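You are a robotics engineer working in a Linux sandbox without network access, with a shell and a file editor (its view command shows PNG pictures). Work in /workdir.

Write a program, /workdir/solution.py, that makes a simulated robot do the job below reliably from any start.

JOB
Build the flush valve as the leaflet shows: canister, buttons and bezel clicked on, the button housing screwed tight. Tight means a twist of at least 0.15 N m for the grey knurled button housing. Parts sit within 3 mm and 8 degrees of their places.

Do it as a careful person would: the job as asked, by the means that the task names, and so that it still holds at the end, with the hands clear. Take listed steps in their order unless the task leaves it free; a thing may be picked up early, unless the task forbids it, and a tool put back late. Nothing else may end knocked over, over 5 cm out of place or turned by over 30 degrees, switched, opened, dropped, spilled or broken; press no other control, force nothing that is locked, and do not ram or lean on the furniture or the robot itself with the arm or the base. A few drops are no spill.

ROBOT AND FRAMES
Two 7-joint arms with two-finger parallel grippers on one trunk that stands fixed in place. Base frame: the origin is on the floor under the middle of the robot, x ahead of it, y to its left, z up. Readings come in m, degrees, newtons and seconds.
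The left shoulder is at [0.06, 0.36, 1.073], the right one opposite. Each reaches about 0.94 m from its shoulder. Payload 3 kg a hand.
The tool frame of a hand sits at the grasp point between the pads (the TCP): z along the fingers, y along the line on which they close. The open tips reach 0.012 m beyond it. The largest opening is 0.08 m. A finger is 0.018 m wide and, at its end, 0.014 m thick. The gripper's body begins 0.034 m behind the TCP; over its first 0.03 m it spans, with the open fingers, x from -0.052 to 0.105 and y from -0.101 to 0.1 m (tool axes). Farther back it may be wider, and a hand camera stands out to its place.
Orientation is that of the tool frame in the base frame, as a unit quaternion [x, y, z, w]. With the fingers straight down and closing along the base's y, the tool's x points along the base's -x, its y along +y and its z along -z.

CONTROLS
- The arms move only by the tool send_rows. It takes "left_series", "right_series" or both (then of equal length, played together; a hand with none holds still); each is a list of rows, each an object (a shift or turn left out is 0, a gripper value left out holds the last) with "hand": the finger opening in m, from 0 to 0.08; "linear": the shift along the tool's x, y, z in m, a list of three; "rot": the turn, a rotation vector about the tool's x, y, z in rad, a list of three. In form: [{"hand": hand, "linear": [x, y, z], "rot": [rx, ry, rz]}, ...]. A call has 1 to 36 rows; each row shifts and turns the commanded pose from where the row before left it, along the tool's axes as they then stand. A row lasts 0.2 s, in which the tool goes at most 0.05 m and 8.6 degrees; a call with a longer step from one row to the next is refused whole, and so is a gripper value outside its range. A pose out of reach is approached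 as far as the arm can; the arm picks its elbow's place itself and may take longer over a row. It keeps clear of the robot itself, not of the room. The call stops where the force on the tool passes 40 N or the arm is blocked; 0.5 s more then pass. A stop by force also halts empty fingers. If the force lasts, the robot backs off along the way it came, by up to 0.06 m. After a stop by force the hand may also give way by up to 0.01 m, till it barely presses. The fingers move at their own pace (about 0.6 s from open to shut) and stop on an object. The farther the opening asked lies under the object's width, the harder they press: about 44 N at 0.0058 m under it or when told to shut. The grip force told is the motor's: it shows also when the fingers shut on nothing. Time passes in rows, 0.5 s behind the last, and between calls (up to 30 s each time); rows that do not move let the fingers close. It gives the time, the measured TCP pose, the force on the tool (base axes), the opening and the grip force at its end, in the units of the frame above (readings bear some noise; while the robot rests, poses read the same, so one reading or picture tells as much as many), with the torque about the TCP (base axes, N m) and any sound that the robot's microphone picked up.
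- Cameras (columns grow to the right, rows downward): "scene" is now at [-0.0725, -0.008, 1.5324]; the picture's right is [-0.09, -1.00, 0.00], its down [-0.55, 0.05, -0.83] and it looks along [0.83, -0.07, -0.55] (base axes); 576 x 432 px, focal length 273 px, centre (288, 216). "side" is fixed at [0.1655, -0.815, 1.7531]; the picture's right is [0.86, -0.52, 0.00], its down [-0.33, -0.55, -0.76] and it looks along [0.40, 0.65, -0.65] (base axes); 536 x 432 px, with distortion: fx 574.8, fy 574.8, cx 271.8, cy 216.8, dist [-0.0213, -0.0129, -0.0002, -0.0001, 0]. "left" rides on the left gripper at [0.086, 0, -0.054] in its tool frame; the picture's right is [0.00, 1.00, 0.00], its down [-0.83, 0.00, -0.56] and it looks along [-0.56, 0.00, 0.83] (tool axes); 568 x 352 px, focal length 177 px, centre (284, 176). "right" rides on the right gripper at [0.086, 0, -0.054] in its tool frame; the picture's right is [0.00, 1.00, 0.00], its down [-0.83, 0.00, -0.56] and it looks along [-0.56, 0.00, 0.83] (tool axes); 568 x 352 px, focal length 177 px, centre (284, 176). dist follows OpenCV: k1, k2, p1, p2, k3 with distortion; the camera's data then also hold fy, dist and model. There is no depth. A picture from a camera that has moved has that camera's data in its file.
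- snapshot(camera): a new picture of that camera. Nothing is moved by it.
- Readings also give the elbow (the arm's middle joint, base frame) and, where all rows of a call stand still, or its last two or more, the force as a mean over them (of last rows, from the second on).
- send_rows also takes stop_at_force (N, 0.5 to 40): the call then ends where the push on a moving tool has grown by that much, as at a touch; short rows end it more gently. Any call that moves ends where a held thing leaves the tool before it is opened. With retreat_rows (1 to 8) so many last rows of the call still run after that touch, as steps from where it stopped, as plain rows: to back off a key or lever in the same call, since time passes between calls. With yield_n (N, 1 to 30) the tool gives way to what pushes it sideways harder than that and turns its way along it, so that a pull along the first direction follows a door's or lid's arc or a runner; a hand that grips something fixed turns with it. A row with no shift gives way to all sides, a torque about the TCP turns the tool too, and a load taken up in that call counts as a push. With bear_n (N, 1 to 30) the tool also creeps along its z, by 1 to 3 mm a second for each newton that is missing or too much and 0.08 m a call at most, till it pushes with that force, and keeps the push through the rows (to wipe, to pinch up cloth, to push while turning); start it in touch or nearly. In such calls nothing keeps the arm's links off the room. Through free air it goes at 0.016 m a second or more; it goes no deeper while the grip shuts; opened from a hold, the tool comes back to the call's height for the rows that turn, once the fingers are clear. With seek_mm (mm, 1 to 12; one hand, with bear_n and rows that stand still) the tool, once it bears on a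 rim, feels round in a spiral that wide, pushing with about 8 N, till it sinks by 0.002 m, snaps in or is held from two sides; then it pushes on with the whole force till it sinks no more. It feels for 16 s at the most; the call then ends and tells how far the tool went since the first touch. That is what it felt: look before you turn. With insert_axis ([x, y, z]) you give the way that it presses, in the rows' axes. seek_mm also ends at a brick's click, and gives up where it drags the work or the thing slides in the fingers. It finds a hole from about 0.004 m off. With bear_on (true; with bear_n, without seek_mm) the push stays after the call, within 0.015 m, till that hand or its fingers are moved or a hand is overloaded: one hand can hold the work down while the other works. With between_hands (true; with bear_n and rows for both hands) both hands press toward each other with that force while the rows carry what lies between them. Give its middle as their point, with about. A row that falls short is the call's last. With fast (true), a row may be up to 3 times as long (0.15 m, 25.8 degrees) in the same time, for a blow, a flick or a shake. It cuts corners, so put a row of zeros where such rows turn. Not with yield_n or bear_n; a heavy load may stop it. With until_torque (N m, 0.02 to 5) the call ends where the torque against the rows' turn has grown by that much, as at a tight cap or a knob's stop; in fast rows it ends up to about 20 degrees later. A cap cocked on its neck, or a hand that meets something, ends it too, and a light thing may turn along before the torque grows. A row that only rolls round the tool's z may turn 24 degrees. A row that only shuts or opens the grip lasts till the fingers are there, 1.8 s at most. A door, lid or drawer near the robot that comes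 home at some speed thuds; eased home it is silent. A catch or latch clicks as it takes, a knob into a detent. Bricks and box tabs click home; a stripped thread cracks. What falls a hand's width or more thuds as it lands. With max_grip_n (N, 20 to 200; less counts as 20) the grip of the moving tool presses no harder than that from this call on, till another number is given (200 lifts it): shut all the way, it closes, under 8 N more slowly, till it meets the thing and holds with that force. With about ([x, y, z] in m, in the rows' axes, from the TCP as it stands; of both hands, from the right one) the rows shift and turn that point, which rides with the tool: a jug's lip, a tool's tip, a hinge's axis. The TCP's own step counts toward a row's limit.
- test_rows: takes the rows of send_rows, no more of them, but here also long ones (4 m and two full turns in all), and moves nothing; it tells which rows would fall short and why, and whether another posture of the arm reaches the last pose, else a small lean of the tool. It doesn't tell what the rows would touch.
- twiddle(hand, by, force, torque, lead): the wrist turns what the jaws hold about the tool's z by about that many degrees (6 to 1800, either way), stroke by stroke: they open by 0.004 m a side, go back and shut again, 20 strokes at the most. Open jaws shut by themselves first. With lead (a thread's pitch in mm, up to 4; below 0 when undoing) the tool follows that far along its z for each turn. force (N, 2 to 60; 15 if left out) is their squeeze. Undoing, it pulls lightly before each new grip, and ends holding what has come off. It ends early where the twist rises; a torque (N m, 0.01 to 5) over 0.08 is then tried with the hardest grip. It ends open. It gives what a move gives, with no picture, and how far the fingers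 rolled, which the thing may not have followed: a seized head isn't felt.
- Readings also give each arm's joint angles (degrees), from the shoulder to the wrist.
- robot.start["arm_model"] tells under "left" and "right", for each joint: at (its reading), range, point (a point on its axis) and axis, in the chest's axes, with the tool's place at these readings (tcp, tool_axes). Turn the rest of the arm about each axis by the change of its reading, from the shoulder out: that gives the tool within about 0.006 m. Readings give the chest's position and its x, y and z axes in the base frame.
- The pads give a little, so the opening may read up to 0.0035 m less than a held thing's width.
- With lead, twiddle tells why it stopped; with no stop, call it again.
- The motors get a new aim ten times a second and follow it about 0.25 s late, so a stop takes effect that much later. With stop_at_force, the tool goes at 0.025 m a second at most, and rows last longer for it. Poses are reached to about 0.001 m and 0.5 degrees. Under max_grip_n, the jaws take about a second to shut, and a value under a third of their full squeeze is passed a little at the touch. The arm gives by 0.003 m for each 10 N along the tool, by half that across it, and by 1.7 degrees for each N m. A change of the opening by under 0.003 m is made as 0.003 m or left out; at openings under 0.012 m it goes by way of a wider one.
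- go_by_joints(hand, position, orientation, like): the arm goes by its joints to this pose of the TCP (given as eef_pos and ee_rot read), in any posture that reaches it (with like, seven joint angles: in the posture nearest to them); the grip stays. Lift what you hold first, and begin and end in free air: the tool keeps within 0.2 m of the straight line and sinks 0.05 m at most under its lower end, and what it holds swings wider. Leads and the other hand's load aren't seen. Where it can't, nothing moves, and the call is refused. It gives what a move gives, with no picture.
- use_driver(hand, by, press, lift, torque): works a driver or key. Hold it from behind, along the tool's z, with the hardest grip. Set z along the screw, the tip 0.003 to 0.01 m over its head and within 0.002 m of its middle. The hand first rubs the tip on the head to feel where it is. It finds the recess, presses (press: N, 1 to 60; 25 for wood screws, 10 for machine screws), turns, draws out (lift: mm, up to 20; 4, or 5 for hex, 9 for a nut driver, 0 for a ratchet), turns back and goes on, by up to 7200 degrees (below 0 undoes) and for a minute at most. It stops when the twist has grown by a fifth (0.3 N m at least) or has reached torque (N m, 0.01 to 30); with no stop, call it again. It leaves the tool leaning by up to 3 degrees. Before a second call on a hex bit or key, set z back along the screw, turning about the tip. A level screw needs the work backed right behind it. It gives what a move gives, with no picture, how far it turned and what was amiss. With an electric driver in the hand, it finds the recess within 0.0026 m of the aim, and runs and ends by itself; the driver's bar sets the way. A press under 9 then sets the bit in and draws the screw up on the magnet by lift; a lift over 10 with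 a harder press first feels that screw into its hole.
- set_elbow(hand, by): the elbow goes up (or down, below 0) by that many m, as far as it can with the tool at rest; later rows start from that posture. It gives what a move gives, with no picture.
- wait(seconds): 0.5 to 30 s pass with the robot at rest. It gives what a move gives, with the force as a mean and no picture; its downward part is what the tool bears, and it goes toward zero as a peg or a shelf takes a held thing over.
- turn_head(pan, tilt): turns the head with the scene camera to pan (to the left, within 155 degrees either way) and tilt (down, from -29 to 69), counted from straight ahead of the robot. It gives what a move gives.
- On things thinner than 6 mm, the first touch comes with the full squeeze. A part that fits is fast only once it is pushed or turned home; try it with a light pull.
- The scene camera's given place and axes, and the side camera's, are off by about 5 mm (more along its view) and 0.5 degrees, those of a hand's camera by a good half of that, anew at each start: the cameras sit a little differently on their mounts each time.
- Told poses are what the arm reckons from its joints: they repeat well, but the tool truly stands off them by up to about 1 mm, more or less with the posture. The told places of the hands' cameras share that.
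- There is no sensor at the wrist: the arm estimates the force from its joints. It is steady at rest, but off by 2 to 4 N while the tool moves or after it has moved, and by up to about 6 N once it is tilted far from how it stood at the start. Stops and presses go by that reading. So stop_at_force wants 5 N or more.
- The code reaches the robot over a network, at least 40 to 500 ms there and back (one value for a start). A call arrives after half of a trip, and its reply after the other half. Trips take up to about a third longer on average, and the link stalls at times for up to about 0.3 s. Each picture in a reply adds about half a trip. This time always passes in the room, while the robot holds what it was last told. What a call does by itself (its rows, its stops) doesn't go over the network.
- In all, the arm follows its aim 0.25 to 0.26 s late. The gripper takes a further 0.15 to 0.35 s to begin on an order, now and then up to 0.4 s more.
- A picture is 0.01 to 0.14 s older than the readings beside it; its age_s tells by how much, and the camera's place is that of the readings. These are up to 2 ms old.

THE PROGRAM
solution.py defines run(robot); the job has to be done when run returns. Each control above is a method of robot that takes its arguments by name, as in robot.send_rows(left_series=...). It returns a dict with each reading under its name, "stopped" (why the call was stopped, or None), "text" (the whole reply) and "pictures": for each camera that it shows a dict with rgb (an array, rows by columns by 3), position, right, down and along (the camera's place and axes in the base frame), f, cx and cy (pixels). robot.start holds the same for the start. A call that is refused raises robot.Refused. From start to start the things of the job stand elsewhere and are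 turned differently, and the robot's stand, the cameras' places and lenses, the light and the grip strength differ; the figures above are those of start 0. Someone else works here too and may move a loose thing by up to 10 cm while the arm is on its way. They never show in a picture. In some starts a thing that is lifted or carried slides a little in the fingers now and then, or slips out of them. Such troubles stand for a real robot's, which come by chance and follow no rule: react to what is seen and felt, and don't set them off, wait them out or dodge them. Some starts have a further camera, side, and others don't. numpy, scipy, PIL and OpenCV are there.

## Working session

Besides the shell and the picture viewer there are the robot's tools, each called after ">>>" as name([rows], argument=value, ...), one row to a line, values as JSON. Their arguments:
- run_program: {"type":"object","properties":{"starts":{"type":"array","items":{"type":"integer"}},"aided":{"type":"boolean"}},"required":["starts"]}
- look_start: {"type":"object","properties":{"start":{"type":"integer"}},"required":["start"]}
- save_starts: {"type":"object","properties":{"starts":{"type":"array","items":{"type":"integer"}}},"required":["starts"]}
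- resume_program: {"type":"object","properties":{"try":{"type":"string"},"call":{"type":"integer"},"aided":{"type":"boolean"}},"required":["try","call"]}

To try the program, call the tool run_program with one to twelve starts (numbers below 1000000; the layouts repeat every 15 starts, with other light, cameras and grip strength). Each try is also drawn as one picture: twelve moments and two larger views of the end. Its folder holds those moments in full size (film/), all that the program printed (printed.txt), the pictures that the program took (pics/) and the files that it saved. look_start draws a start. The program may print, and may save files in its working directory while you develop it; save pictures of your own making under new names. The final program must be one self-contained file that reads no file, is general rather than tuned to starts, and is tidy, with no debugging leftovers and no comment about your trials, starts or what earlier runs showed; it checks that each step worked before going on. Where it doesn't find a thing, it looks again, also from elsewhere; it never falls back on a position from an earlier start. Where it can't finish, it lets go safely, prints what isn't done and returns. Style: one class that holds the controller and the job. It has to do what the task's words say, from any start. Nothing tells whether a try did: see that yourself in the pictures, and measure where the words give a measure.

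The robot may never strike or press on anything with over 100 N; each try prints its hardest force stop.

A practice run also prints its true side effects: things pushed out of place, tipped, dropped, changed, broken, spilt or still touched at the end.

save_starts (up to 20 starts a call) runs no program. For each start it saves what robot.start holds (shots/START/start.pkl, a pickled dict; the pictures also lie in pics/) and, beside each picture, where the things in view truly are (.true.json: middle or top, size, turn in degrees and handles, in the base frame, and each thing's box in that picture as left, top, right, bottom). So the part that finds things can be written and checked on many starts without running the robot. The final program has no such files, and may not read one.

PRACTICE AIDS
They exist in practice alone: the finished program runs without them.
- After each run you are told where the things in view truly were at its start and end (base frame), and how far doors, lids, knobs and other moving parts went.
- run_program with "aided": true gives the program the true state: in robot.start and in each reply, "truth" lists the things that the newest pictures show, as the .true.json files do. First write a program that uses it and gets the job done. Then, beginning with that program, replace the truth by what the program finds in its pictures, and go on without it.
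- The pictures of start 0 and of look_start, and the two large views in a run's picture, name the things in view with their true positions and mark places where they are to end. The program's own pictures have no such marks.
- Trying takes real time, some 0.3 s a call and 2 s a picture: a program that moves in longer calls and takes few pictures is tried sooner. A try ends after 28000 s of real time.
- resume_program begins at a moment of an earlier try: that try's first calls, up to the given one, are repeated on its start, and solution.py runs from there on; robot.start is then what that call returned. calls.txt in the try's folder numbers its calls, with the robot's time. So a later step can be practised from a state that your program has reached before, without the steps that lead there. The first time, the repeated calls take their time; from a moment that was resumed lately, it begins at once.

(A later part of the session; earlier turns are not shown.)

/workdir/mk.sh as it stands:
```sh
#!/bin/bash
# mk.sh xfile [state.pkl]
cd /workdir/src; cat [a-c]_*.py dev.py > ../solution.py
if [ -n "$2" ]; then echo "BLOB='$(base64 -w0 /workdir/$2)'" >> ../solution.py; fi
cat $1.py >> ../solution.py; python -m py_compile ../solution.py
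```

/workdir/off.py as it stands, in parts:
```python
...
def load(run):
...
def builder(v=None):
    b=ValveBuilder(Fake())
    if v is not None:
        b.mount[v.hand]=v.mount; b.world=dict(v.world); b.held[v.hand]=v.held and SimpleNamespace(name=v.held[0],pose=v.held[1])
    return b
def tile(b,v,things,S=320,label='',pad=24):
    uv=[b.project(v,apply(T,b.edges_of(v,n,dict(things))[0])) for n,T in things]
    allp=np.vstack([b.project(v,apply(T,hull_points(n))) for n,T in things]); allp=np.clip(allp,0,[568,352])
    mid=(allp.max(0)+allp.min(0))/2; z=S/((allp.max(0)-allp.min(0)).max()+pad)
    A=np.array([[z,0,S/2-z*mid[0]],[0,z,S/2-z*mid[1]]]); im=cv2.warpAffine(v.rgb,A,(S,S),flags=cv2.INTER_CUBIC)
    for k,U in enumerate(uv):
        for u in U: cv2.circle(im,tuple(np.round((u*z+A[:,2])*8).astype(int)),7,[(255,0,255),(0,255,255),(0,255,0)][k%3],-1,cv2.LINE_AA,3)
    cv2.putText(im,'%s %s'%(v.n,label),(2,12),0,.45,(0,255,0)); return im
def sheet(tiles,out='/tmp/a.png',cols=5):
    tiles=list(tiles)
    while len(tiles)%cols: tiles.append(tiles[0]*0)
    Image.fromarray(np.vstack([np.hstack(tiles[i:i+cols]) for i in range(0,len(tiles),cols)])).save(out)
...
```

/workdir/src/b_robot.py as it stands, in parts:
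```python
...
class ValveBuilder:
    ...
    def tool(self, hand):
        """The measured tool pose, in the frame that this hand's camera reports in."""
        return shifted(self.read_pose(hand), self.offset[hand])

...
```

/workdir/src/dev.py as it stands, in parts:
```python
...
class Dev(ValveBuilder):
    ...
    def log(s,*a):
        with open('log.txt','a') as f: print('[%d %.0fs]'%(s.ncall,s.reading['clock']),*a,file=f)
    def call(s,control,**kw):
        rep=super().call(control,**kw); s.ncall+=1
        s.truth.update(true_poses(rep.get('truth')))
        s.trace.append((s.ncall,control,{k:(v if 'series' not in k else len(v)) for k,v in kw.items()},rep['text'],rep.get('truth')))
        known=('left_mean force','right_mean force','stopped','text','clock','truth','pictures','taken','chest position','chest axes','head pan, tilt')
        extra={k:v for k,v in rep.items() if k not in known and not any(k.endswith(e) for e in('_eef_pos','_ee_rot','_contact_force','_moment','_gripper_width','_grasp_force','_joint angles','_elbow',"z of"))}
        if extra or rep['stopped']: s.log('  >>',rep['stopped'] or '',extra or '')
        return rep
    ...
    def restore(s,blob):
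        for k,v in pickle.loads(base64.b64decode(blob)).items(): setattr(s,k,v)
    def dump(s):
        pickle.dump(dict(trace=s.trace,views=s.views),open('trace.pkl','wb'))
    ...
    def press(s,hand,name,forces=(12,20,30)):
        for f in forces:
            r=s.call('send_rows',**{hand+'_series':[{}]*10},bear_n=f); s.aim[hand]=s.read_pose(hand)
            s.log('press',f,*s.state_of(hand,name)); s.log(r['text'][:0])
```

>>> run_program(starts=[13], aided=true)

```text
start 13: the program ran to its end; ended at 213 s after 158 calls; force stops 0; side effects: none; picture: runs/007_start13/film.png
truly, at the start (base frame, m): valve seat middle [0.722, 0.007, 0.782], turned -61.0 degrees; red seal washer middle [0.783, -0.207, 0.761], turned -62.0 degrees; black piston tube middle [0.807, 0.218, 0.792], turned -91.0 degrees; yellow float middle [0.74, 0.163, 0.756], turned -81.0 degrees; steel weight ring middle [0.594, 0.104, 0.745], turned -124.0 degrees; white overflow pipe middle [0.848, -0.331, 0.81], turned -62.0 degrees; orange pipe brace middle [0.71, 0.298, 0.745], turned -94.0 degrees; blue push rod middle [0.808, -0.256, 0.763], turned -62.0 degrees; green push rod middle [0.827, -0.292, 0.763], turned -62.0 degrees; blue valve canister middle [0.815, 0.297, 0.796], turned -106.0 degrees; grey knurled button housing middle [0.64, 0.238, 0.76], turned -94.0 degrees; large flush button middle [0.692, -0.134, 0.749], turned -72.0 degrees; small flush button middle [0.781, -0.131, 0.749], turned -83.0 degrees; chrome button bezel middle [0.635, -0.267, 0.756], turned -117.0 degrees; valve parts board middle [0.815, -0.269, 0.755], turned -62.0 degrees
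truly, at the end (base frame, m): valve seat middle [0.722, 0.008, 0.782], turned -62.0 degrees; red seal washer middle [0.715, 0.021, 0.779], turned 2.0 degrees; black piston tube middle [0.715, 0.021, 0.834], turned 139.0 degrees; yellow float middle [0.715, 0.021, 0.802], turned -32.0 degrees; steel weight ring middle [0.714, 0.021, 0.823], turned -101.0 degrees; white overflow pipe middle [0.847, -0.331, 0.81], turned -62.0 degrees; orange pipe brace middle [0.71, 0.298, 0.745], turned -94.0 degrees; blue push rod middle [0.808, -0.256, 0.763], turned -62.0 degrees; green push rod middle [0.827, -0.291, 0.763], turned -62.0 degrees; blue valve canister middle [0.715, 0.021, 0.832], turned -131.0 degrees; grey knurled button housing middle [0.64, 0.238, 0.76], turned -94.0 degrees; large flush button middle [0.692, -0.134, 0.749], turned -72.0 degrees; small flush button middle [0.781, -0.131, 0.749], turned -83.0 degrees; chrome button bezel middle [0.635, -0.267, 0.756], turned -117.0 degrees; leaflet middle [1.046, 0.031, 0.873], turned -97.0 degrees; valve parts board middle [0.815, -0.269, 0.755], turned -62.0 degrees
```

```bash
cd /workdir; cat runs/007_start13/log.txt | cut -c1-220; cat runs/007_start13/printed.txt | head
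```

```text
[15 28s] mount left [ 1.5   0.13 -0.22] [-0.16  0.09 -0.09]
[28 53s] mount right [-1.73  2.29  0.94] [ 0.25 -0.17 -0.02]
[28 53s] == checkpoint survey
[28 53s] ===== washer right pitch 0 rolls 10 -40 drop 16
[32 59s]     fit ['washer']  2 d [-1.48  0.18  0.78] r [-0. -0. -0.] share 0.47
[34 62s] descend None miss [-0.43  0.56  0.66]
[35 64s] grip 45.199999999999996 19.1 [1.9, 1.6, 0.0]
[36 64s]     fit ['washer'] H 1 d [-0.4   0.03 -0.88] r [ 0.4  -0.26 -0.  ] share 0.36
[38 65s]     fit ['washer'] H 1 d [-0.5  -0.31 -0.82] r [ 0.01 -0.02 -0.  ] share 0.37
[38 65s] == checkpoint picked washer
[44 72s]     fit ['seat']  3 d [-0.14 -0.63  0.59] r [ 0.   -0.    0.15] share 0.44
[44 72s]     fit ['seat']  3 d [ 0.   -0.11  0.07] r [-0.   -0.    0.06] share 0.44
[44 72s]     fit ['washer'] H 3 d [-0.48 -0.27 -1.1 ] r [-0.22 -0.36  0.  ] share 0.33
[46 74s] over [ 0.16  1.08 53.39] 0.15409515534872834 [1.5, 1.2, -0.6] 45.199999999999996
[47 76s] entry None [ 0.48  0.39 46.49] 0.22688541617751598 [2.2, -0.2, 5.6] 45.199999999999996
[48 78s]   >> stopped in row 4 (right hand): the force on the tool changed by as much as was asked; the commanded pose now lies on the row's line, as far along as the tool got {'stopped in row 4 (right hand)': "the force
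[48 78s] down stopped in row 4 (right hand): the force on the tool changed by as much as was asked; the commanded pose now lies on the row's line, as far along as the tool got [ 0.47 -0.21 41.99] 0.08869665882775059 [3.1
[49 78s] == checkpoint inserted washer
[52 80s]     fit ['washer']  1 d [0.06 0.04 0.48] r [-0. -0. -0.] share 0.15
[52 80s] == checkpoint done washer
[52 80s] ===== tube left pitch 0 rolls 90 0 drop 0
[59 90s]     fit ['tube']  3 d [-0.08  0.16 -0.02] r [-0. -0.  0.] share 0.79
[61 93s] descend None miss [-1.63 -2.63 -1.17]
[62 95s] grip 22.2 39.9 [0.0, 0.4, -0.3]
[63 95s]     fit ['tube'] H 1 d [-0.59 -0.71  0.31] r [ 0.73 -0.23 -0.  ] share 0.73
[65 96s]     fit ['tube'] H 1 d [-0.36 -0.57 -0.18] r [ 0.61 -0.1   0.  ] share 0.77
[65 96s] == checkpoint picked tube
[71 104s]     fit ['seat', 'washer']  3 d [-0.77  0.79 -0.08] r [-0.    0.   -0.72] share 0.58
[71 104s]     fit ['seat']  3 d [-0.02  0.03 -0.01] r [-0.    0.   -0.02] share 0.71
[71 104s]     fit ['tube'] H 3 d [-0.49 -0.54 -0.02] r [ 0.19 -0.21 -0.  ] share 0.81
[73 105s] over [-3.2  -2.44 46.51] 0.2738962528957021 [-3.0, -0.9, 0.7] 22.2
[74 107s]   >> stopped in row 6 (left hand): the force on the tool changed by as much as was asked; the commanded pose now lies on the row's line, as far along as the tool got {'stopped in row 6 (left hand)': "the force 
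[74 107s] entry stopped in row 6 (left hand): the force on the tool changed by as much as was asked; the commanded pose now lies on the row's line, as far along as the tool got [-3.2  -2.74 43.31] 0.2738962528957021 [-1.
[75 107s] == checkpoint inserted tube
[78 110s]     fit ['tube']  1 d [-0.19  0.59 -2.45] r [0. 0. 0.] share 0.32
[78 110s] == checkpoint done tube
[78 110s] ===== float left pitch 0 rolls -60 0 drop 47
[84 117s]     fit ['float']  3 d [-0.05 -0.27 -0.58] r [-0. -0. -0.] share 0.74
[86 120s] descend None miss [ 0.26  0.86 -0.16]
[87 122s] grip 43.2 39.5 [-2.5, -1.0, 0.7]
[88 122s]     fit ['float'] H 1 d [-0.38 -0.01 -0.57] r [-0.42 -0.42 -0.  ] share 0.61
[90 124s]     fit ['float'] H 1 d [-0.92 -0.09 -0.37] r [-0.18 -0.66 -0.  ] share 0.75
[90 124s] == checkpoint picked float
[96 132s]     fit ['seat', 'washer', 'tube']  3 d [-0.31 -0.35  0.1 ] r [ 0.   -0.    0.09] share 0.79
[96 132s]     fit ['tube']  3 d [-0.29  0.01 -0.05] r [ 0. -0.  0.] share 0.77
[96 132s]     fit ['float'] H 3 d [-0.85 -0.04 -0.35] r [-0.   -0.57 -0.  ] share 0.69
[98 134s] over [  0.93   0.53 102.97] 0.18813696639868607 [-2.5, -1.0, 0.4] 43.0
[99 136s] entry None [ 1.13  0.53 92.27] 0.18813696639868607 [-2.7, -3.1, -0.7] 43.0
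[100 139s] down None [ 0.53  0.23 46.77] 0.18813696639868607 [-2.8, -1.7, -0.9] 43.0
[101 139s] == checkpoint inserted float
[104 142s]     fit ['float']  1 d [0.43 0.27 0.5 ] r [-0. -0.  0.] share 0.83
[104 142s] == checkpoint done float
[104 142s] ===== ring left pitch 0 rolls -30 0 drop 26
[110 149s]     fit ['ring']  3 d [ 0.04 -0.82 -0.04] r [ 0.  0. -0.] share 0.82
[112 152s] descend None miss [0.58 0.54 0.11]
[113 153s] grip 35.5 39.5 [-2.9, -1.8, 0.3]
[114 153s]     fit ['ring'] H 1 d [ 0.11 -0.27 -0.08] r [0.   0.06 0.  ] share 0.91
[116 155s]     fit ['ring'] H 1 d [ 0.07  0.05 -0.09] r [-0.35  0.09  0.  ] share 0.78
[116 155s] == checkpoint picked ring
[122 161s]     fit ['seat', 'washer', 'tube', 'float']  3 d [0.14 0.1  0.27] r [ 0.   -0.   -0.13] share 0.77
[122 161s]     fit ['tube']  3 d [-0.44  0.11 -0.07] r [0. 0. 0.] share 0.71
[122 161s]     fit ['ring'] H 3 d [ 0.29 -0.12 -0.17] r [0.08 0.42 0.  ] share 0.78
[124 163s] over [-0.08  0.04 71.13] 0.3033952857173659 [-3.2, 1.4, -0.1] 35.5
[125 166s] entry None [ 0.02  0.04 60.13] 0.3033952857173659 [-1.4, 1.2, -1.5] 35.5
[126 168s] down None [ 0.72  0.04 26.53] 0.3033952857173659 [-2.6, -1.0, -0.9] 35.5
[127 168s] == checkpoint inserted ring
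[130 172s]     fit ['ring']  1 d [ 0.14 -0.06  1.06] r [0. 0. 0.] share 0.87
[130 172s] == checkpoint done ring
[130 172s] ===== canister left pitch 0 rolls 0 0 drop 0
[136 178s]     fit ['canister']  3 d [-0.35 -0.29 -0.6 ] r [ 0. -0. -0.] share 0.84
[138 182s] descend None miss [0.16 0.43 1.29]
[139 183s] grip 32.0 40.4 [-2.6, -2.0, 0.0]
[140 183s]     fit ['canister'] H 1 d [-0.31  0.37 -0.22] r [-0.31  0.06  0.  ] share 0.74
[142 185s]     fit ['canister'] H 1 d [-0.48  0.21 -0.18] r [-0.24  0.01  0.  ] share 0.82
[142 185s] == checkpoint picked canister
[148 191s]     fit ['seat', 'washer', 'tube', 'float', 'ring']  3 d [ 0.06 -0.02 -0.2 ] r [ 0.   0.  -0.3] share 0.76
[148 191s]     fit ['tube']  3 d [-0.37  0.22 -0.01] r [0. 0. 0.] share 0.80
[148 191s]     fit ['canister'] H 3 d [-0.31  0.04 -0.13] r [-0.13  0.15  0.  ] share 0.75
[150 193s] over [  0.79   0.21 113.58] 0.27984304957839407 [-0.9, -1.4, -0.2] 32.0
[151 195s] entry None [  0.99   0.11 102.78] 0.27984304957839407 [-4.9, -1.0, -1.8] 32.0
[152 201s]   >> stopped in row 27 (left hand): the force on the tool changed by as much as was asked; the commanded pose now lies on the row's line, as far along as the tool got {'stopped in row 27 (left hand)': "the for
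[152 201s] down stopped in row 27 (left hand): the force on the tool changed by as much as was asked; the commanded pose now lies on the row's line, as far along as the tool got [ 1.99 -0.09  1.28] 0.27984304957839407 [-
[153 201s] == checkpoint inserted canister
[154 204s] press 12 [ 2.97 -0.62  1.06] 0.1958737140456111 [-3.7, 2.1, 11.2] 31.8
[154 204s] 
[155 206s] press 20 [ 4.37 -1.86  0.56] 0.5142288760229746 [-4.6, 2.6, 19.1] 31.8
[155 206s] 
[156 209s]   >>  {'heard': 'snap'}
[156 209s] press 30 [ 4.52 -0.91 -0.43] 0.8449321061922079 [-11.6, 4.8, 30.1] 31.8
[156 209s] 
[158 213s] Traceback (most recent call last):
  File "solution.py", line 698, in run
    b.let_go(name,plan); b.checkpoint('done '+name)
    ~~~~~~~~^^^^^^^^^^^
  File "solution.py", line 627, in let_go
    self.go(hand, shifted(self.aimed(hand), UP * (top + 0.025 - self.aimed(hand)[2, 3])), step=0.02, rest=2)
    ~~~~~~~^^^^^^^^^^^^^^^^^^^^^^^^^^^^^^^^^^^^^^^^^^^^^^^^^^^^^^^^^^^^^^^^^^^^^^^^^^^^^^^^^^^^^^^^^^^^^^^^^
  File "solution.py", line 305, in go
    raise Trouble(f'the {hand} arm stopped: {stopped}')
<run_path>.Trouble: the left arm stopped: fell short
```

View /workdir/runs/007_start13/film.png

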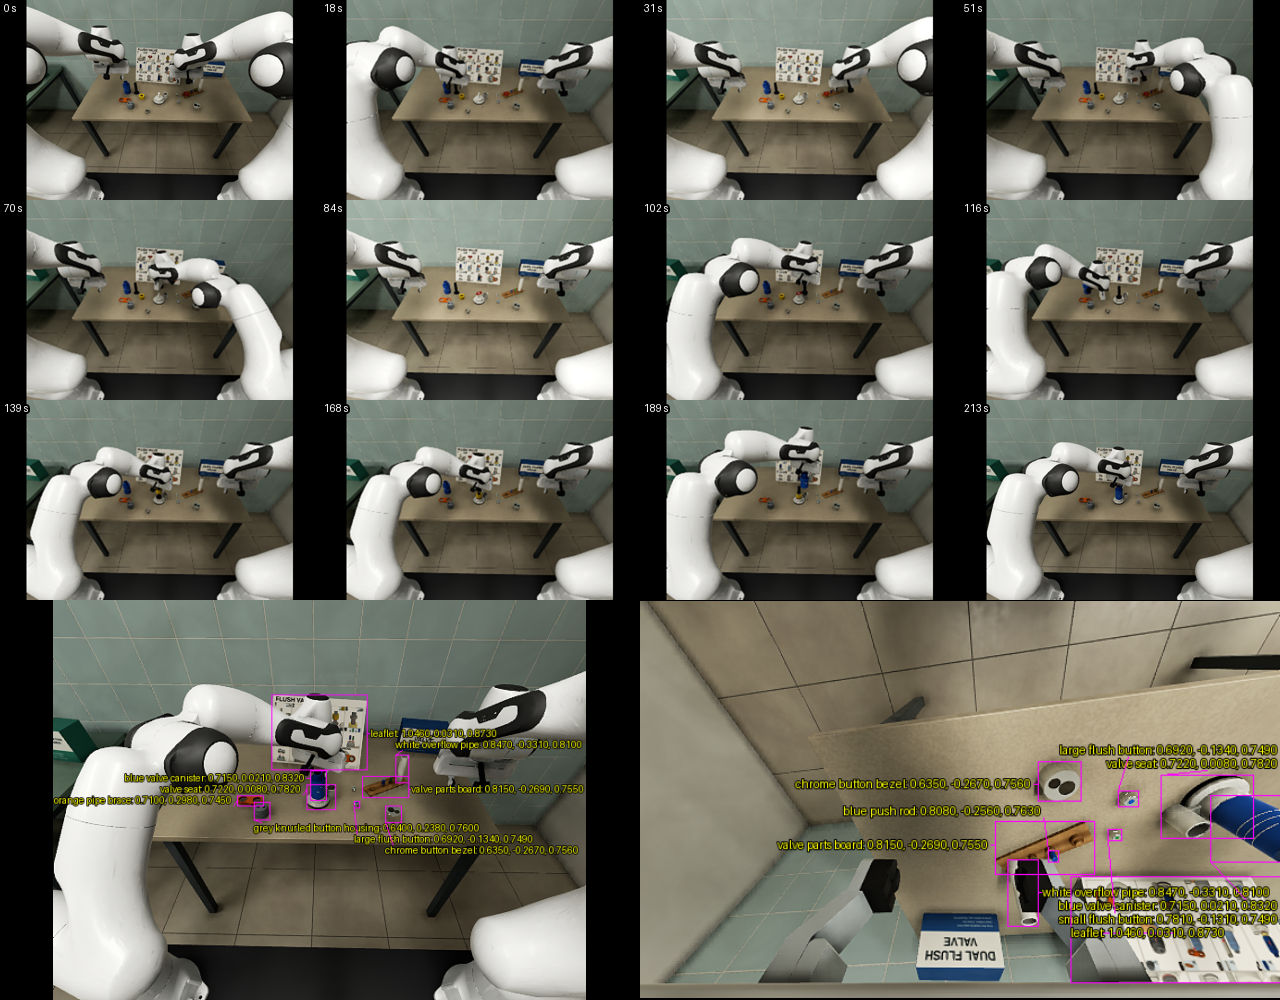

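```bash
cd /workdir; python - <<'E'
import pickle
from off import *
V,tr=load('007_start13')
for n,c,kw,text,truth in tr:
    if c=='send_rows' and (n in(48,53,54,56,58,60,61,74,156,157,158)): print(n,kw,'\n   ',re.sub(r'right_\S+( angles| force)?: (\[.*?\]|\S+)\s*' if n!=48 else 'xxx','',text.replace('\n',' | '))[:900])
E
```

```text
48 {'right_series': 9, 'stop_at_force': 8} 
    clock: 77.6 | left_eef_pos: [0.5407, 0.4194, 0.9911] | left_ee_rot: [0.003, 1.0, -0.002, 0.0] | left_contact_force: [-4.3, 0.8, -0.1] | left_moment: [-0.18, -0.35, -0.11] | left_gripper_width: 0.08 | left_grasp_force: 0.0 | left_joint angles: [-0.3, -4.8, -6.7, 136.9, -0.5, 47.9, -7.0] | left_elbow: [0.115, 0.3701, 1.3949] | right_eef_pos: [0.7143, 0.02, 0.8235] | right_ee_rot: [-0.576, 0.818, 0.0, 0.002] | right_contact_force: [3.1, 0.4, -0.1] | right_moment: [-0.11, 0.06, 0.0] | right_gripper_width: 0.045 | right_grasp_force: 18.7 | right_joint angles: [23.3, 56.0, 10.2, 69.7, -10.2, 55.1, -35.5] | right_elbow: [0.337, -0.2252, 1.183] | right joints allow a turn about the tool's z of: [170.0, -190.0] | chest position: [0.0, 0.0, 1.0731] | chest axes: [[1.0, 0.0, 0.0], [0.0, 1.0, 0.0], [0.0, 0.0, 1.0]] | head pan, tilt: [1.0, 44.0] | stopped in row 4 (right hand): the force on the tool 
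53 {'right_series': 13} 
    clock: 84.1 | left_eef_pos: [0.5407, 0.4194, 0.9908] | left_ee_rot: [0.003, 1.0, -0.002, 0.0] | left_contact_force: [-1.7, -0.6, 0.9] | left_moment: [0.03, 0.03, 0.12] | left_gripper_width: 0.08 | left_grasp_force: 0.1 | left_joint angles: [-0.3, -4.7, -6.7, 136.9, -0.5, 47.9, -7.0] | left_elbow: [0.116, 0.3701, 1.395] | | | | | | | | | right joints allow a turn about the tool's z of: [120.0, -210.0] | chest position: [0.0001, 0.0001, 1.0731] | chest axes: [[1.0, -0.0001, -0.0001], [0.0001, 1.0, -0.0001], [0.0001, 0.0001, 1.0]] | head pan, tilt: [1.0, 44.0]
54 {'left_series': 12} 
    clock: 87.1 | left_eef_pos: [0.7662, 0.2224, 0.8802] | left_ee_rot: [-0.635, 0.772, -0.001, 0.002] | left_contact_force: [-3.3, -0.8, 0.9] | left_mean force: [-3.09, -0.52, 0.81] | left_moment: [0.26, -0.01, 0.04] | left_gripper_width: 0.0348 | left_grasp_force: 0.0 | left_joint angles: [16.8, 42.6, -7.3, 84.4, 6.1, 53.2, 86.6] | left_elbow: [0.3247, 0.2909, 1.2501] | | | | | | | | | | left joints allow a turn about the tool's z of: [320.0, -40.0] | chest position: [0.0001, 0.0, 1.0731] | chest axes: [[1.0, -0.0001, -0.0001], [0.0001, 1.0, 0.0], [0.0001, 0.0, 1.0]] | head pan, tilt: [1.0, 44.0]
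56 {'left_series': 4} 
    clock: 88.7 | left_eef_pos: [0.8446, 0.2081, 0.8806] | left_ee_rot: [-0.635, 0.773, -0.001, 0.002] | left_contact_force: [-2.1, -1.5, -2.0] | left_mean force: [-1.78, -0.38, -0.88] | left_moment: [0.13, -0.12, -0.14] | left_gripper_width: 0.0348 | left_grasp_force: 0.0 | left_joint angles: [14.0, 64.6, -6.7, 44.7, 6.3, 70.8, 87.9] | left_elbow: [0.373, 0.2921, 1.135] | | | | | | | | | | left joints allow a turn about the tool's z of: [310.0, -30.0] | chest position: [0.0, 0.0, 1.0731] | chest axes: [[1.0, 0.0, 0.0], [0.0, 1.0, 0.0], [0.0, 0.0, 1.0]] | head pan, tilt: [1.0, 44.0]
58 {'left_series': 4} 
    clock: 90.1 | left_eef_pos: [0.8049, 0.2153, 0.8709] | left_ee_rot: [-0.635, 0.772, 0.0, 0.0] | left_contact_force: [-2.7, -0.4, 1.6] | left_mean force: [-3.05, -0.83, 0.62] | left_moment: [-0.02, -0.21, -0.07] | left_gripper_width: 0.0348 | left_grasp_force: 0.0 | left_joint angles: [15.7, 52.0, -7.1, 69.1, 6.5, 59.4, 86.9] | left_elbow: [0.351, 0.2892, 1.2028] | | | | | | | | | | left joints allow a turn about the tool's z of: [320.0, -40.0] | chest position: [0.0, 0.0, 1.0731] | chest axes: [[1.0, 0.0, 0.0], [0.0, 1.0, 0.0], [0.0, 0.0, 1.0]] | head pan, tilt: [1.0, 44.0]
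60 {'left_series': 1} 
    clock: 91.0 | left_eef_pos: [0.8053, 0.215, 0.8631] | left_ee_rot: [-0.635, 0.772, 0.001, -0.001] | left_contact_force: [-2.2, -1.2, 1.6] | left_moment: [-0.04, -0.12, 0.02] | left_gripper_width: 0.0348 | left_grasp_force: 0.2 | left_joint angles: [15.6, 52.7, -7.0, 69.0, 6.6, 58.8, 86.8] | left_elbow: [0.3521, 0.2891, 1.199] | | | | | | | | | left joints allow a turn about the tool's z of: [320.0, -40.0] | chest position: [-0.0001, 0.0, 1.0731] | chest axes: [[1.0, 0.0, 0.0001], [0.0, 1.0, 0.0], [-0.0001, 0.0, 1.0]] | head pan, tilt: [1.0, 44.0]
61 {'left_series': 6, 'stop_at_force': 12} 
    clock: 93.2 | left_eef_pos: [0.8053, 0.2154, 0.8308] | left_ee_rot: [-0.635, 0.772, 0.001, -0.001] | left_contact_force: [0.1, 0.3, 0.0] | left_mean force: [-0.32, 0.44, -0.06] | left_moment: [-0.01, 0.18, 0.09] | left_gripper_width: 0.0348 | left_grasp_force: 0.1 | left_joint angles: [15.5, 55.7, -6.8, 68.5, 6.8, 56.2, 86.7] | left_elbow: [0.359, 0.2869, 1.1841] | | | | | | | | | | left joints allow a turn about the tool's z of: [320.0, -40.0] | chest position: [0.0, 0.0, 1.0731] | chest axes: [[1.0, 0.0, 0.0], [0.0, 1.0, 0.0], [0.0, 0.0, 1.0]] | head pan, tilt: [1.0, 44.0]
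74 {'left_series': 8, 'stop_at_force': 8} 
    clock: 107.2 | left_eef_pos: [0.708, 0.0195, 0.916] | left_ee_rot: [0.241, 0.971, -0.002, 0.0] | left_contact_force: [-1.1, 0.3, 0.5] | left_moment: [-0.11, 0.1, -0.04] | left_gripper_width: 0.0222 | left_grasp_force: 40.0 | left_joint angles: [18.2, 42.8, 12.8, 79.2, -9.8, 59.0, 4.8] | left_elbow: [0.3139, 0.257, 1.25] | | | | | | | | | left joints allow a turn about the tool's z of: [230.0, -130.0] | chest position: [0.0, 0.0, 1.0731] | chest axes: [[1.0, 0.0, 0.0], [0.0, 1.0, 0.0], [0.0, 0.0, 1.0]] | head pan, tilt: [1.0, 44.0] | stopped in row 6 (left hand): the force on the tool changed by as much as was asked; the commanded pose now lies on the row's line, as far along as the tool got
156 {'left_series': 10, 'bear_n': 30} 
    clock: 208.8 | left_eef_pos: [0.7154, 0.02, 0.8785] | left_ee_rot: [0.234, 0.972, 0.0, 0.01] | left_contact_force: [-11.6, 4.8, 30.1] | left_mean force: [-9.75, 4.37, 28.32] | left_moment: [0.09, 0.09, 0.34] | left_gripper_width: 0.0318 | left_grasp_force: 40.1 | left_joint angles: [18.4, 46.7, 12.2, 78.5, -11.2, 54.9, 6.1] | left_elbow: [0.3251, 0.253, 1.231] | | | | | | | | | | left joints allow a turn about the tool's z of: [230.0, -130.0] | chest position: [-0.0007, 0.0002, 1.0728] | chest axes: [[1.0, 0.0, 0.001], [0.0, 1.0, -0.0002], [-0.001, 0.0002, 1.0]] | head pan, tilt: [1.0, 44.0] | heard: snap
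157 {'left_series': 3} 
    clock: 211.7 | left_eef_pos: [0.7157, 0.0208, 0.8784] | left_ee_rot: [0.235, 0.972, -0.002, 0.011] | left_contact_force: [-3.0, 0.9, -1.1] | left_mean force: [-3.1, 0.84, -0.92] | left_moment: [-0.22, 0.0, -0.02] | left_gripper_width: 0.0447 | left_grasp_force: 0.2 | left_joint angles: [18.2, 46.3, 12.3, 79.2, -11.0, 54.4, 5.9] | left_elbow: [0.3241, 0.255, 1.2327] | | | | | | | | | | left joints allow a turn about the tool's z of: [230.0, -130.0] | chest position: [-0.0, -0.0002, 1.073] | chest axes: [[1.0, 0.0, 0.0], [0.0, 1.0, 0.0], [0.0, 0.0, 1.0]] | head pan, tilt: [1.0, 44.0]
158 {'left_series': 4} 
    clock: 213.0 | left_eef_pos: [0.7142, 0.02, 0.8951] | left_ee_rot: [0.235, 0.972, 0.001, 0.006] | left_contact_force: [-4.8, -1.1, 0.8] | left_mean force: [-4.01, -1.35, 0.19] | left_moment: [0.17, -0.16, 0.1] | left_gripper_width: 0.0447 | left_grasp_force: 0.0 | left_joint angles: [18.4, 45.1, 12.4, 78.5, -10.8, 56.9, 5.9] | left_elbow: [0.3211, 0.2552, 1.2388] | | | | | | | | | | left joints allow a turn about the tool's z of: [230.0, -130.0] | chest position: [-0.0, -0.0002, 1.073] | chest axes: [[1.0, 0.0, 0.0], [0.0, 1.0, 0.0], [0.0, 0.0, 1.0]] | head pan, tilt: [1.0, 44.0]
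```

```bash
cd /workdir; cat >> off.py <<'E'
def fits(run,sel,cols=5,S=300,out='/tmp/a.png'):
    """tiles of the logged fits for which sel(call,kw) holds"""
    V,tr=load(run); tiles=[]
    for n,c,kw,_,_ in tr:
        if c=='fit' and sel(n,kw):
            for k in kw['views']:
                v=V[k]; b=builder(v); b.mount=kw['mount']; b.world=kw['world']; h=kw['held'][v.hand]; b.held[v.hand]=h and SimpleNamespace(name=h[0],pose=h[1])
                th=[(nm,v.tool@T if kw['kw'].get('in_hand') else T) for nm,T in kw['out'][0].items()]
                tiles.append(tile(b,v,th,S,label=list(kw['things'])[-1]+' %.2f'%kw['out'][1]))
    sheet(tiles,out,cols)
def crops(run,ns,box=(164,60,404,300),z=1.5,cols=4,out='/tmp/a.png'):
    V,tr=load(run); tiles=[]
    for n in ns:
        im=cv2.resize(V[n].rgb[box[1]:box[3],box[0]:box[2]],None,fx=z,fy=z,interpolation=cv2.INTER_CUBIC); cv2.putText(im,str(n),(2,12),0,.45,(0,255,0)); tiles.append(im)
    sheet(tiles,out,cols)
E
python - <<'E'
from off import *
crops('007_start13',[32,36,38,40,44,46,49,52],box=(184,100,384,300),z=1.9)
fits('007_start13',lambda n,kw:n<=52,out='/tmp/b.png')
E
```

```text
(no output)
```

View /tmp/a.png

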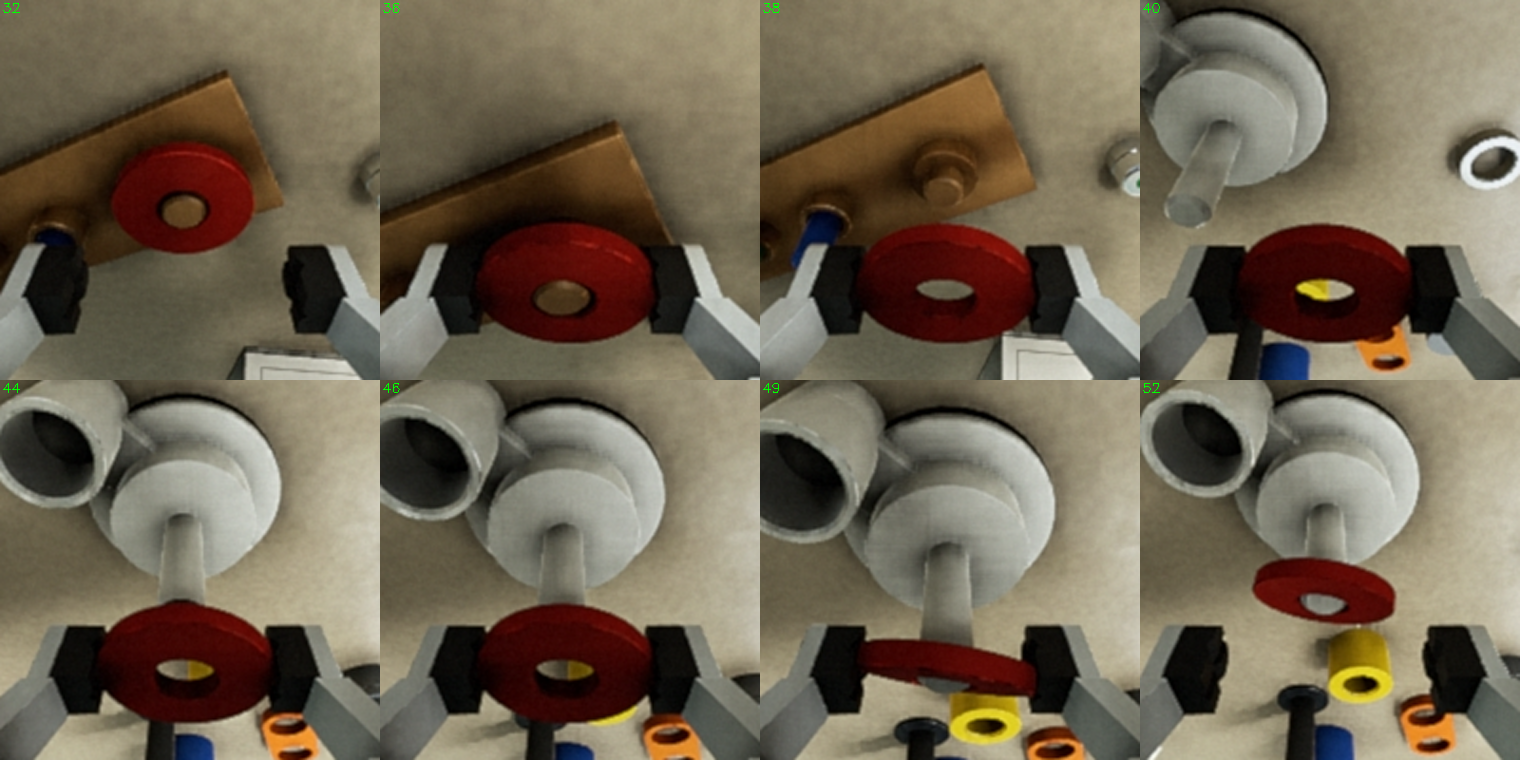

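View /tmp/b.png

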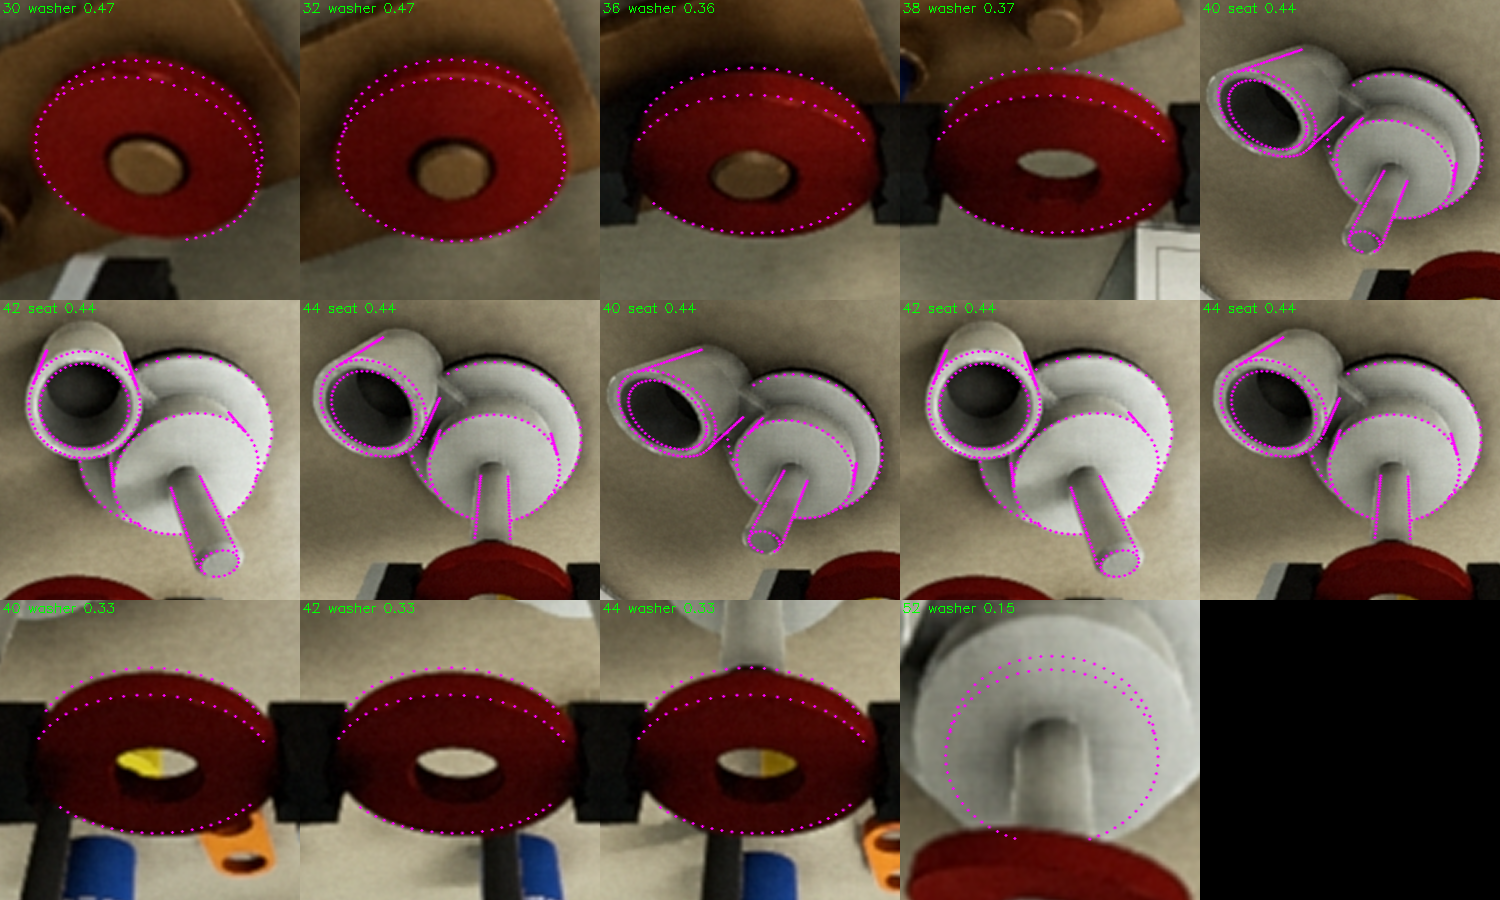

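```bash
cd /workdir; ls runs/007_start13/*.pkl | tr '\n' ' '; cat > src/x3.py <<'E'

def run(robot):
    b=Dev(robot); b.restore(BLOB); h='left'
    def rows(tag,rs,**kw):
        r=b.call('send_rows',left_series=rs,**kw); b.log(tag,np.array(r['left_eef_pos'])*1000,r['left_ee_rot'],r['left_contact_force'],r['left_gripper_width'])
    try:
        rows('still',[{}]*3)
        rows('bear30',[{}]*10,bear_n=30)
        rows('still',[{}]*3)
        rows('still',[{}]*3)
        rows('up1',[{'linear':[0,0,-0.001]},{},{}])
        rows('open',[{'hand':0.045},{},{}])
        rows('up5',[{'linear':[0,0,-0.005]},{},{}])
        rows('up5',[{'linear':[0,0,-0.005]},{},{}])
        rows('up20',[{'linear':[0,0,-0.02]},{},{}])
        rows('up20',[{'linear':[0,0,-0.02]},{},{}])
        for k in range(3):
            rows('updown',[{'linear':[0,0,-0.006]},{},{'linear':[0,0,0.003]},{'linear':[0,0,0.003]},{}])
        for k in range(4):
            rows('updown y+.4',[{'linear':[0,0.0004,-0.006]},{},{'linear':[0,0,0.003]},{'linear':[0,0,0.003]},{}])
        for k in range(4):
            rows('updown x+.4',[{'linear':[0.0004,0,-0.006]},{},{'linear':[0,0,0.003]},{'linear':[0,0,0.003]},{}])
        for k in range(2):
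            rows('side',[{'linear':[0.004,0.004,-0.006]},{},{'linear':[-0.002,-0.002,0.003]},{'linear':[-0.002,-0.002,0.003]},{}])
        for k in range(4):
            rows('side y+.4',[{'linear':[0.004,0.0044,-0.006]},{},{'linear':[-0.002,-0.002,0.003]},{'linear':[-0.002,-0.002,0.003]},{}])
        for k in range(4):
            rows('side x+.4',[{'linear':[0.0044,0.004,-0.006]},{},{'linear':[-0.002,-0.002,0.003]},{'linear':[-0.002,-0.002,0.003]},{}])
        for k in range(6):
            rows('down2',[{'linear':[0,0,0.002]},{}])
    except Exception: b.log(traceback.format_exc())
    finally: b.dump()
E
./mk.sh x3 runs/007_start13/state_153.pkl
```

```text
runs/007_start13/state_101.pkl runs/007_start13/state_104.pkl runs/007_start13/state_116.pkl runs/007_start13/state_127.pkl runs/007_start13/state_130.pkl runs/007_start13/state_142.pkl runs/007_start13/state_153.pkl runs/007_start13/state_28.pkl runs/007_start13/state_38.pkl runs/007_start13/state_49.pkl runs/007_start13/state_52.pkl runs/007_start13/state_65.pkl runs/007_start13/state_75.pkl runs/007_start13/state_78.pkl runs/007_start13/state_90.pkl runs/007_start13/trace.pkl 
```

>>> resume_program(try="runs/007_start13", call=153, aided=true)

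```text
start 13: the program ran to its end; ended at 254 s after 37 calls; force stops 0; side effects: none; picture: runs/008_start13/film.png
truly, at the start (base frame, m): valve seat middle [0.722, 0.007, 0.782], turned -61.0 degrees; red seal washer middle [0.783, -0.207, 0.761], turned -62.0 degrees; black piston tube middle [0.807, 0.218, 0.792], turned -91.0 degrees; yellow float middle [0.74, 0.163, 0.756], turned -81.0 degrees; steel weight ring middle [0.594, 0.104, 0.745], turned -124.0 degrees; white overflow pipe middle [0.848, -0.331, 0.81], turned -62.0 degrees; orange pipe brace middle [0.71, 0.298, 0.745], turned -94.0 degrees; blue push rod middle [0.808, -0.256, 0.763], turned -62.0 degrees; green push rod middle [0.827, -0.292, 0.763], turned -62.0 degrees; blue valve canister middle [0.815, 0.297, 0.796], turned -106.0 degrees; grey knurled button housing middle [0.64, 0.238, 0.76], turned -94.0 degrees; large flush button middle [0.692, -0.134, 0.749], turned -72.0 degrees; small flush button middle [0.781, -0.131, 0.749], turned -83.0 degrees; chrome button bezel middle [0.635, -0.267, 0.756], turned -117.0 degrees; valve parts board middle [0.815, -0.269, 0.755], turned -62.0 degrees
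truly, at the end (base frame, m): valve seat middle [0.722, 0.008, 0.782], turned -62.0 degrees; red seal washer middle [0.715, 0.021, 0.779], turned 3.0 degrees; black piston tube middle [0.715, 0.021, 0.834], turned 139.0 degrees; yellow float middle [0.715, 0.021, 0.802], turned -32.0 degrees; steel weight ring middle [0.714, 0.021, 0.823], turned -101.0 degrees; white overflow pipe middle [0.847, -0.331, 0.81], turned -62.0 degrees; orange pipe brace middle [0.71, 0.298, 0.745], turned -94.0 degrees; blue push rod middle [0.808, -0.256, 0.763], turned -62.0 degrees; green push rod middle [0.827, -0.291, 0.763], turned -62.0 degrees; blue valve canister middle [0.715, 0.021, 0.832], turned -131.0 degrees; grey knurled button housing middle [0.64, 0.238, 0.76], turned -94.0 degrees; large flush button middle [0.692, -0.134, 0.749], turned -72.0 degrees; small flush button middle [0.781, -0.131, 0.749], turned -83.0 degrees; chrome button bezel middle [0.635, -0.267, 0.756], turned -117.0 degrees; leaflet middle [1.046, 0.031, 0.873], turned -97.0 degrees; valve parts board middle [0.815, -0.269, 0.755], turned -62.0 degrees
```

```bash
cd /workdir; cat runs/008_start13/log.txt | cut -c1-160; python - <<'E'
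from off import *
V,tr=load('008_start13')
print(tr[1][3][-700:])
E
```

```text
[154 202s] still [714.   20.  880.2] [0.236, 0.972, 0.002, 0.004] [-1.5, 0.7, 1.8] 0.032
[155 205s]   >>  {'heard': 'snap'}
[155 205s] bear30 [715.3  19.9 878.6] [0.233, 0.972, 0.0, 0.01] [-13.0, 6.4, 29.1] 0.0318
[156 206s] still [715.4  19.8 878.6] [0.234, 0.972, 0.0, 0.011] [-12.7, 6.1, 29.1] 0.0318
[157 207s] still [715.5  19.8 878.6] [0.234, 0.972, 0.0, 0.011] [-12.4, 6.1, 29.1] 0.0318
[158 208s] up1 [715.4  20.1 878.5] [0.236, 0.972, 0.0, 0.011] [-9.5, 4.7, 26.4] 0.0318
[159 211s] open [715.8  20.7 878.4] [0.236, 0.972, -0.001, 0.012] [-3.0, 0.7, -0.2] 0.0447
[160 212s] up5 [714.5  20.5 872.7] [0.236, 0.972, -0.001, 0.004] [-2.2, 2.3, 10.0] 0.0445
[161 213s] up5 [714.1  20.5 872.8] [0.235, 0.972, 0.0, 0.003] [1.2, 0.0, 2.3] 0.0445
[162 214s] up20 [713.6  20.  892.3] [0.236, 0.972, 0.0, 0.003] [-0.6, -0.2, -0.3] 0.0447
[163 215s] up20 [713.5  20.2 912.2] [0.236, 0.972, 0.0, 0.003] [-1.7, -0.5, -0.1] 0.0447
[164 217s] updown [713.6  20.2 912. ] [0.236, 0.972, 0.0, 0.003] [-1.2, -0.2, 2.0] 0.0447
[165 218s] updown [713.5  20.3 912. ] [0.236, 0.972, 0.0, 0.002] [-3.4, -2.1, 1.1] 0.0447
[166 220s] updown [713.6  20.2 912.2] [0.236, 0.972, 0.0, 0.003] [-4.9, -2.2, 0.4] 0.0447
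[167 222s] updown y+.4 [713.6  20.2 912.2] [0.236, 0.972, 0.0, 0.003] [-2.4, -1.2, 0.8] 0.0447
[168 223s] updown y+.4 [714.1  20.9 912.3] [0.236, 0.972, 0.0, 0.003] [-3.0, -1.0, -1.6] 0.0447
[169 225s] updown y+.4 [713.9  20.9 911.7] [0.236, 0.972, 0.0, 0.002] [-2.6, -1.8, 0.7] 0.0447
[170 226s] updown y+.4 [714.6  21.5 912.1] [0.236, 0.972, 0.0, 0.003] [-5.1, -1.8, 1.0] 0.0447
[171 228s] updown x+.4 [714.1  21.3 911.8] [0.236, 0.972, 0.0, 0.002] [-3.1, 2.3, -0.3] 0.0447
[172 229s] updown x+.4 [714.   22.  912.3] [0.236, 0.972, 0.0, 0.003] [-3.3, -1.9, -0.5] 0.0447
[173 231s] updown x+.4 [713.3  21.9 911.9] [0.236, 0.972, 0.0, 0.002] [-3.1, 0.8, 0.0] 0.0447
[174 232s] updown x+.4 [713.1  22.6 912.1] [0.236, 0.972, 0.0, 0.002] [-2.4, -1.0, -0.5] 0.0447
[175 234s] side [713.1  22.1 912.3] [0.236, 0.972, 0.0, 0.002] [-2.9, 0.2, -0.4] 0.0447
[176 236s] side [712.7  22.3 911.7] [0.236, 0.972, 0.0, 0.002] [-2.8, -2.0, 1.2] 0.0447
[177 237s] side y+.4 [713.2  22.5 911.6] [0.236, 0.972, 0.0, 0.002] [-0.7, 0.3, 0.8] 0.0447
[178 239s] side y+.4 [713.4  22.8 912.1] [0.236, 0.972, 0.0, 0.002] [-1.7, -1.5, 1.9] 0.0447
[179 240s] side y+.4 [713.6  23.  912.1] [0.236, 0.972, 0.0, 0.002] [-1.5, -2.4, 0.5] 0.0447
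[180 242s] side y+.4 [713.3  23.7 912.1] [0.236, 0.972, 0.0, 0.002] [-3.5, 0.5, -0.3] 0.0447
[181 243s] side x+.4 [713.2  23.6 911.8] [0.236, 0.972, 0.0, 0.002] [-1.4, -0.9, -1.1] 0.0447
[182 245s] side x+.4 [712.3  24.  912.1] [0.236, 0.972, 0.0, 0.002] [-2.2, -2.4, 0.0] 0.0447
[183 246s] side x+.4 [712.7  24.8 911.5] [0.236, 0.972, 0.0, 0.002] [-1.6, -2.1, 2.2] 0.0447
[184 248s] side x+.4 [712.   24.8 912.1] [0.236, 0.972, 0.0, 0.002] [-1.5, -1.0, -0.6] 0.0447
[185 249s] down2 [712.1  24.9 910.1] [0.236, 0.972, 0.0, 0.002] [-2.8, -0.5, 0.0] 0.0447
[186 250s] down2 [712.   24.7 908.1] [0.236, 0.972, 0.0, 0.002] [-3.2, -0.3, -0.4] 0.0447
[187 251s] down2 [712.   24.9 905.9] [0.236, 0.972, 0.0, 0.002] [-2.3, -1.5, 0.0] 0.0447
[188 252s] down2 [711.8  24.7 904.1] [0.236, 0.972, 0.0, 0.003] [-2.3, -0.1, -0.4] 0.0447
[189 253s] down2 [711.9  25.  902.2] [0.236, 0.972, 0.0, 0.003] [-2.7, -1.6, -1.0] 0.0447
[190 254s] down2 [711.9  24.6 900.1] [0.236, 0.972, 0.0, 0.003] [-2.6, -0.4, 0.2] 0.0447
r_width: 0.0318
left_grasp_force: 39.9
left_joint angles: [18.4, 46.6, 12.2, 78.6, -11.2, 54.9, 6.2]
left_elbow: [0.325, 0.2529, 1.2311]
right_eef_pos: [0.5382, -0.4184, 0.9937]
right_ee_rot: [0.064, 0.998, 0.0, -0.002]
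right_contact_force: [0.0, 1.6, -0.5]
right_mean force: [0.06, 1.5, -0.37]
right_moment: [-0.22, -0.06, -0.01]
right_gripper_width: 0.058
right_grasp_force: 0.0
right_joint angles: [0.9, -5.1, -7.8, 136.9, -1.0, 48.4, 1.1]
right_elbow: [0.1129, -0.3701, 1.3951]
left joints allow a turn about the tool's z of: [230.0, -130.0]
chest position: [-0.0009, -0.0, 1.073]
chest axes: [[1.0, 0.0, 0.001], [0.0, 1.0, -0.0001], [-0.001, 0.0001, 1.0]]
head pan, tilt: [1.0, 44.0]
heard: snap
```

```bash
cd /workdir; python - <<'E'
from off import *
crops('007_start13',[59,63,67,69,71,75,78,96,101,104,130,153],box=(164,20,404,290),z=1.55)
E
```

```text
(no output)
```

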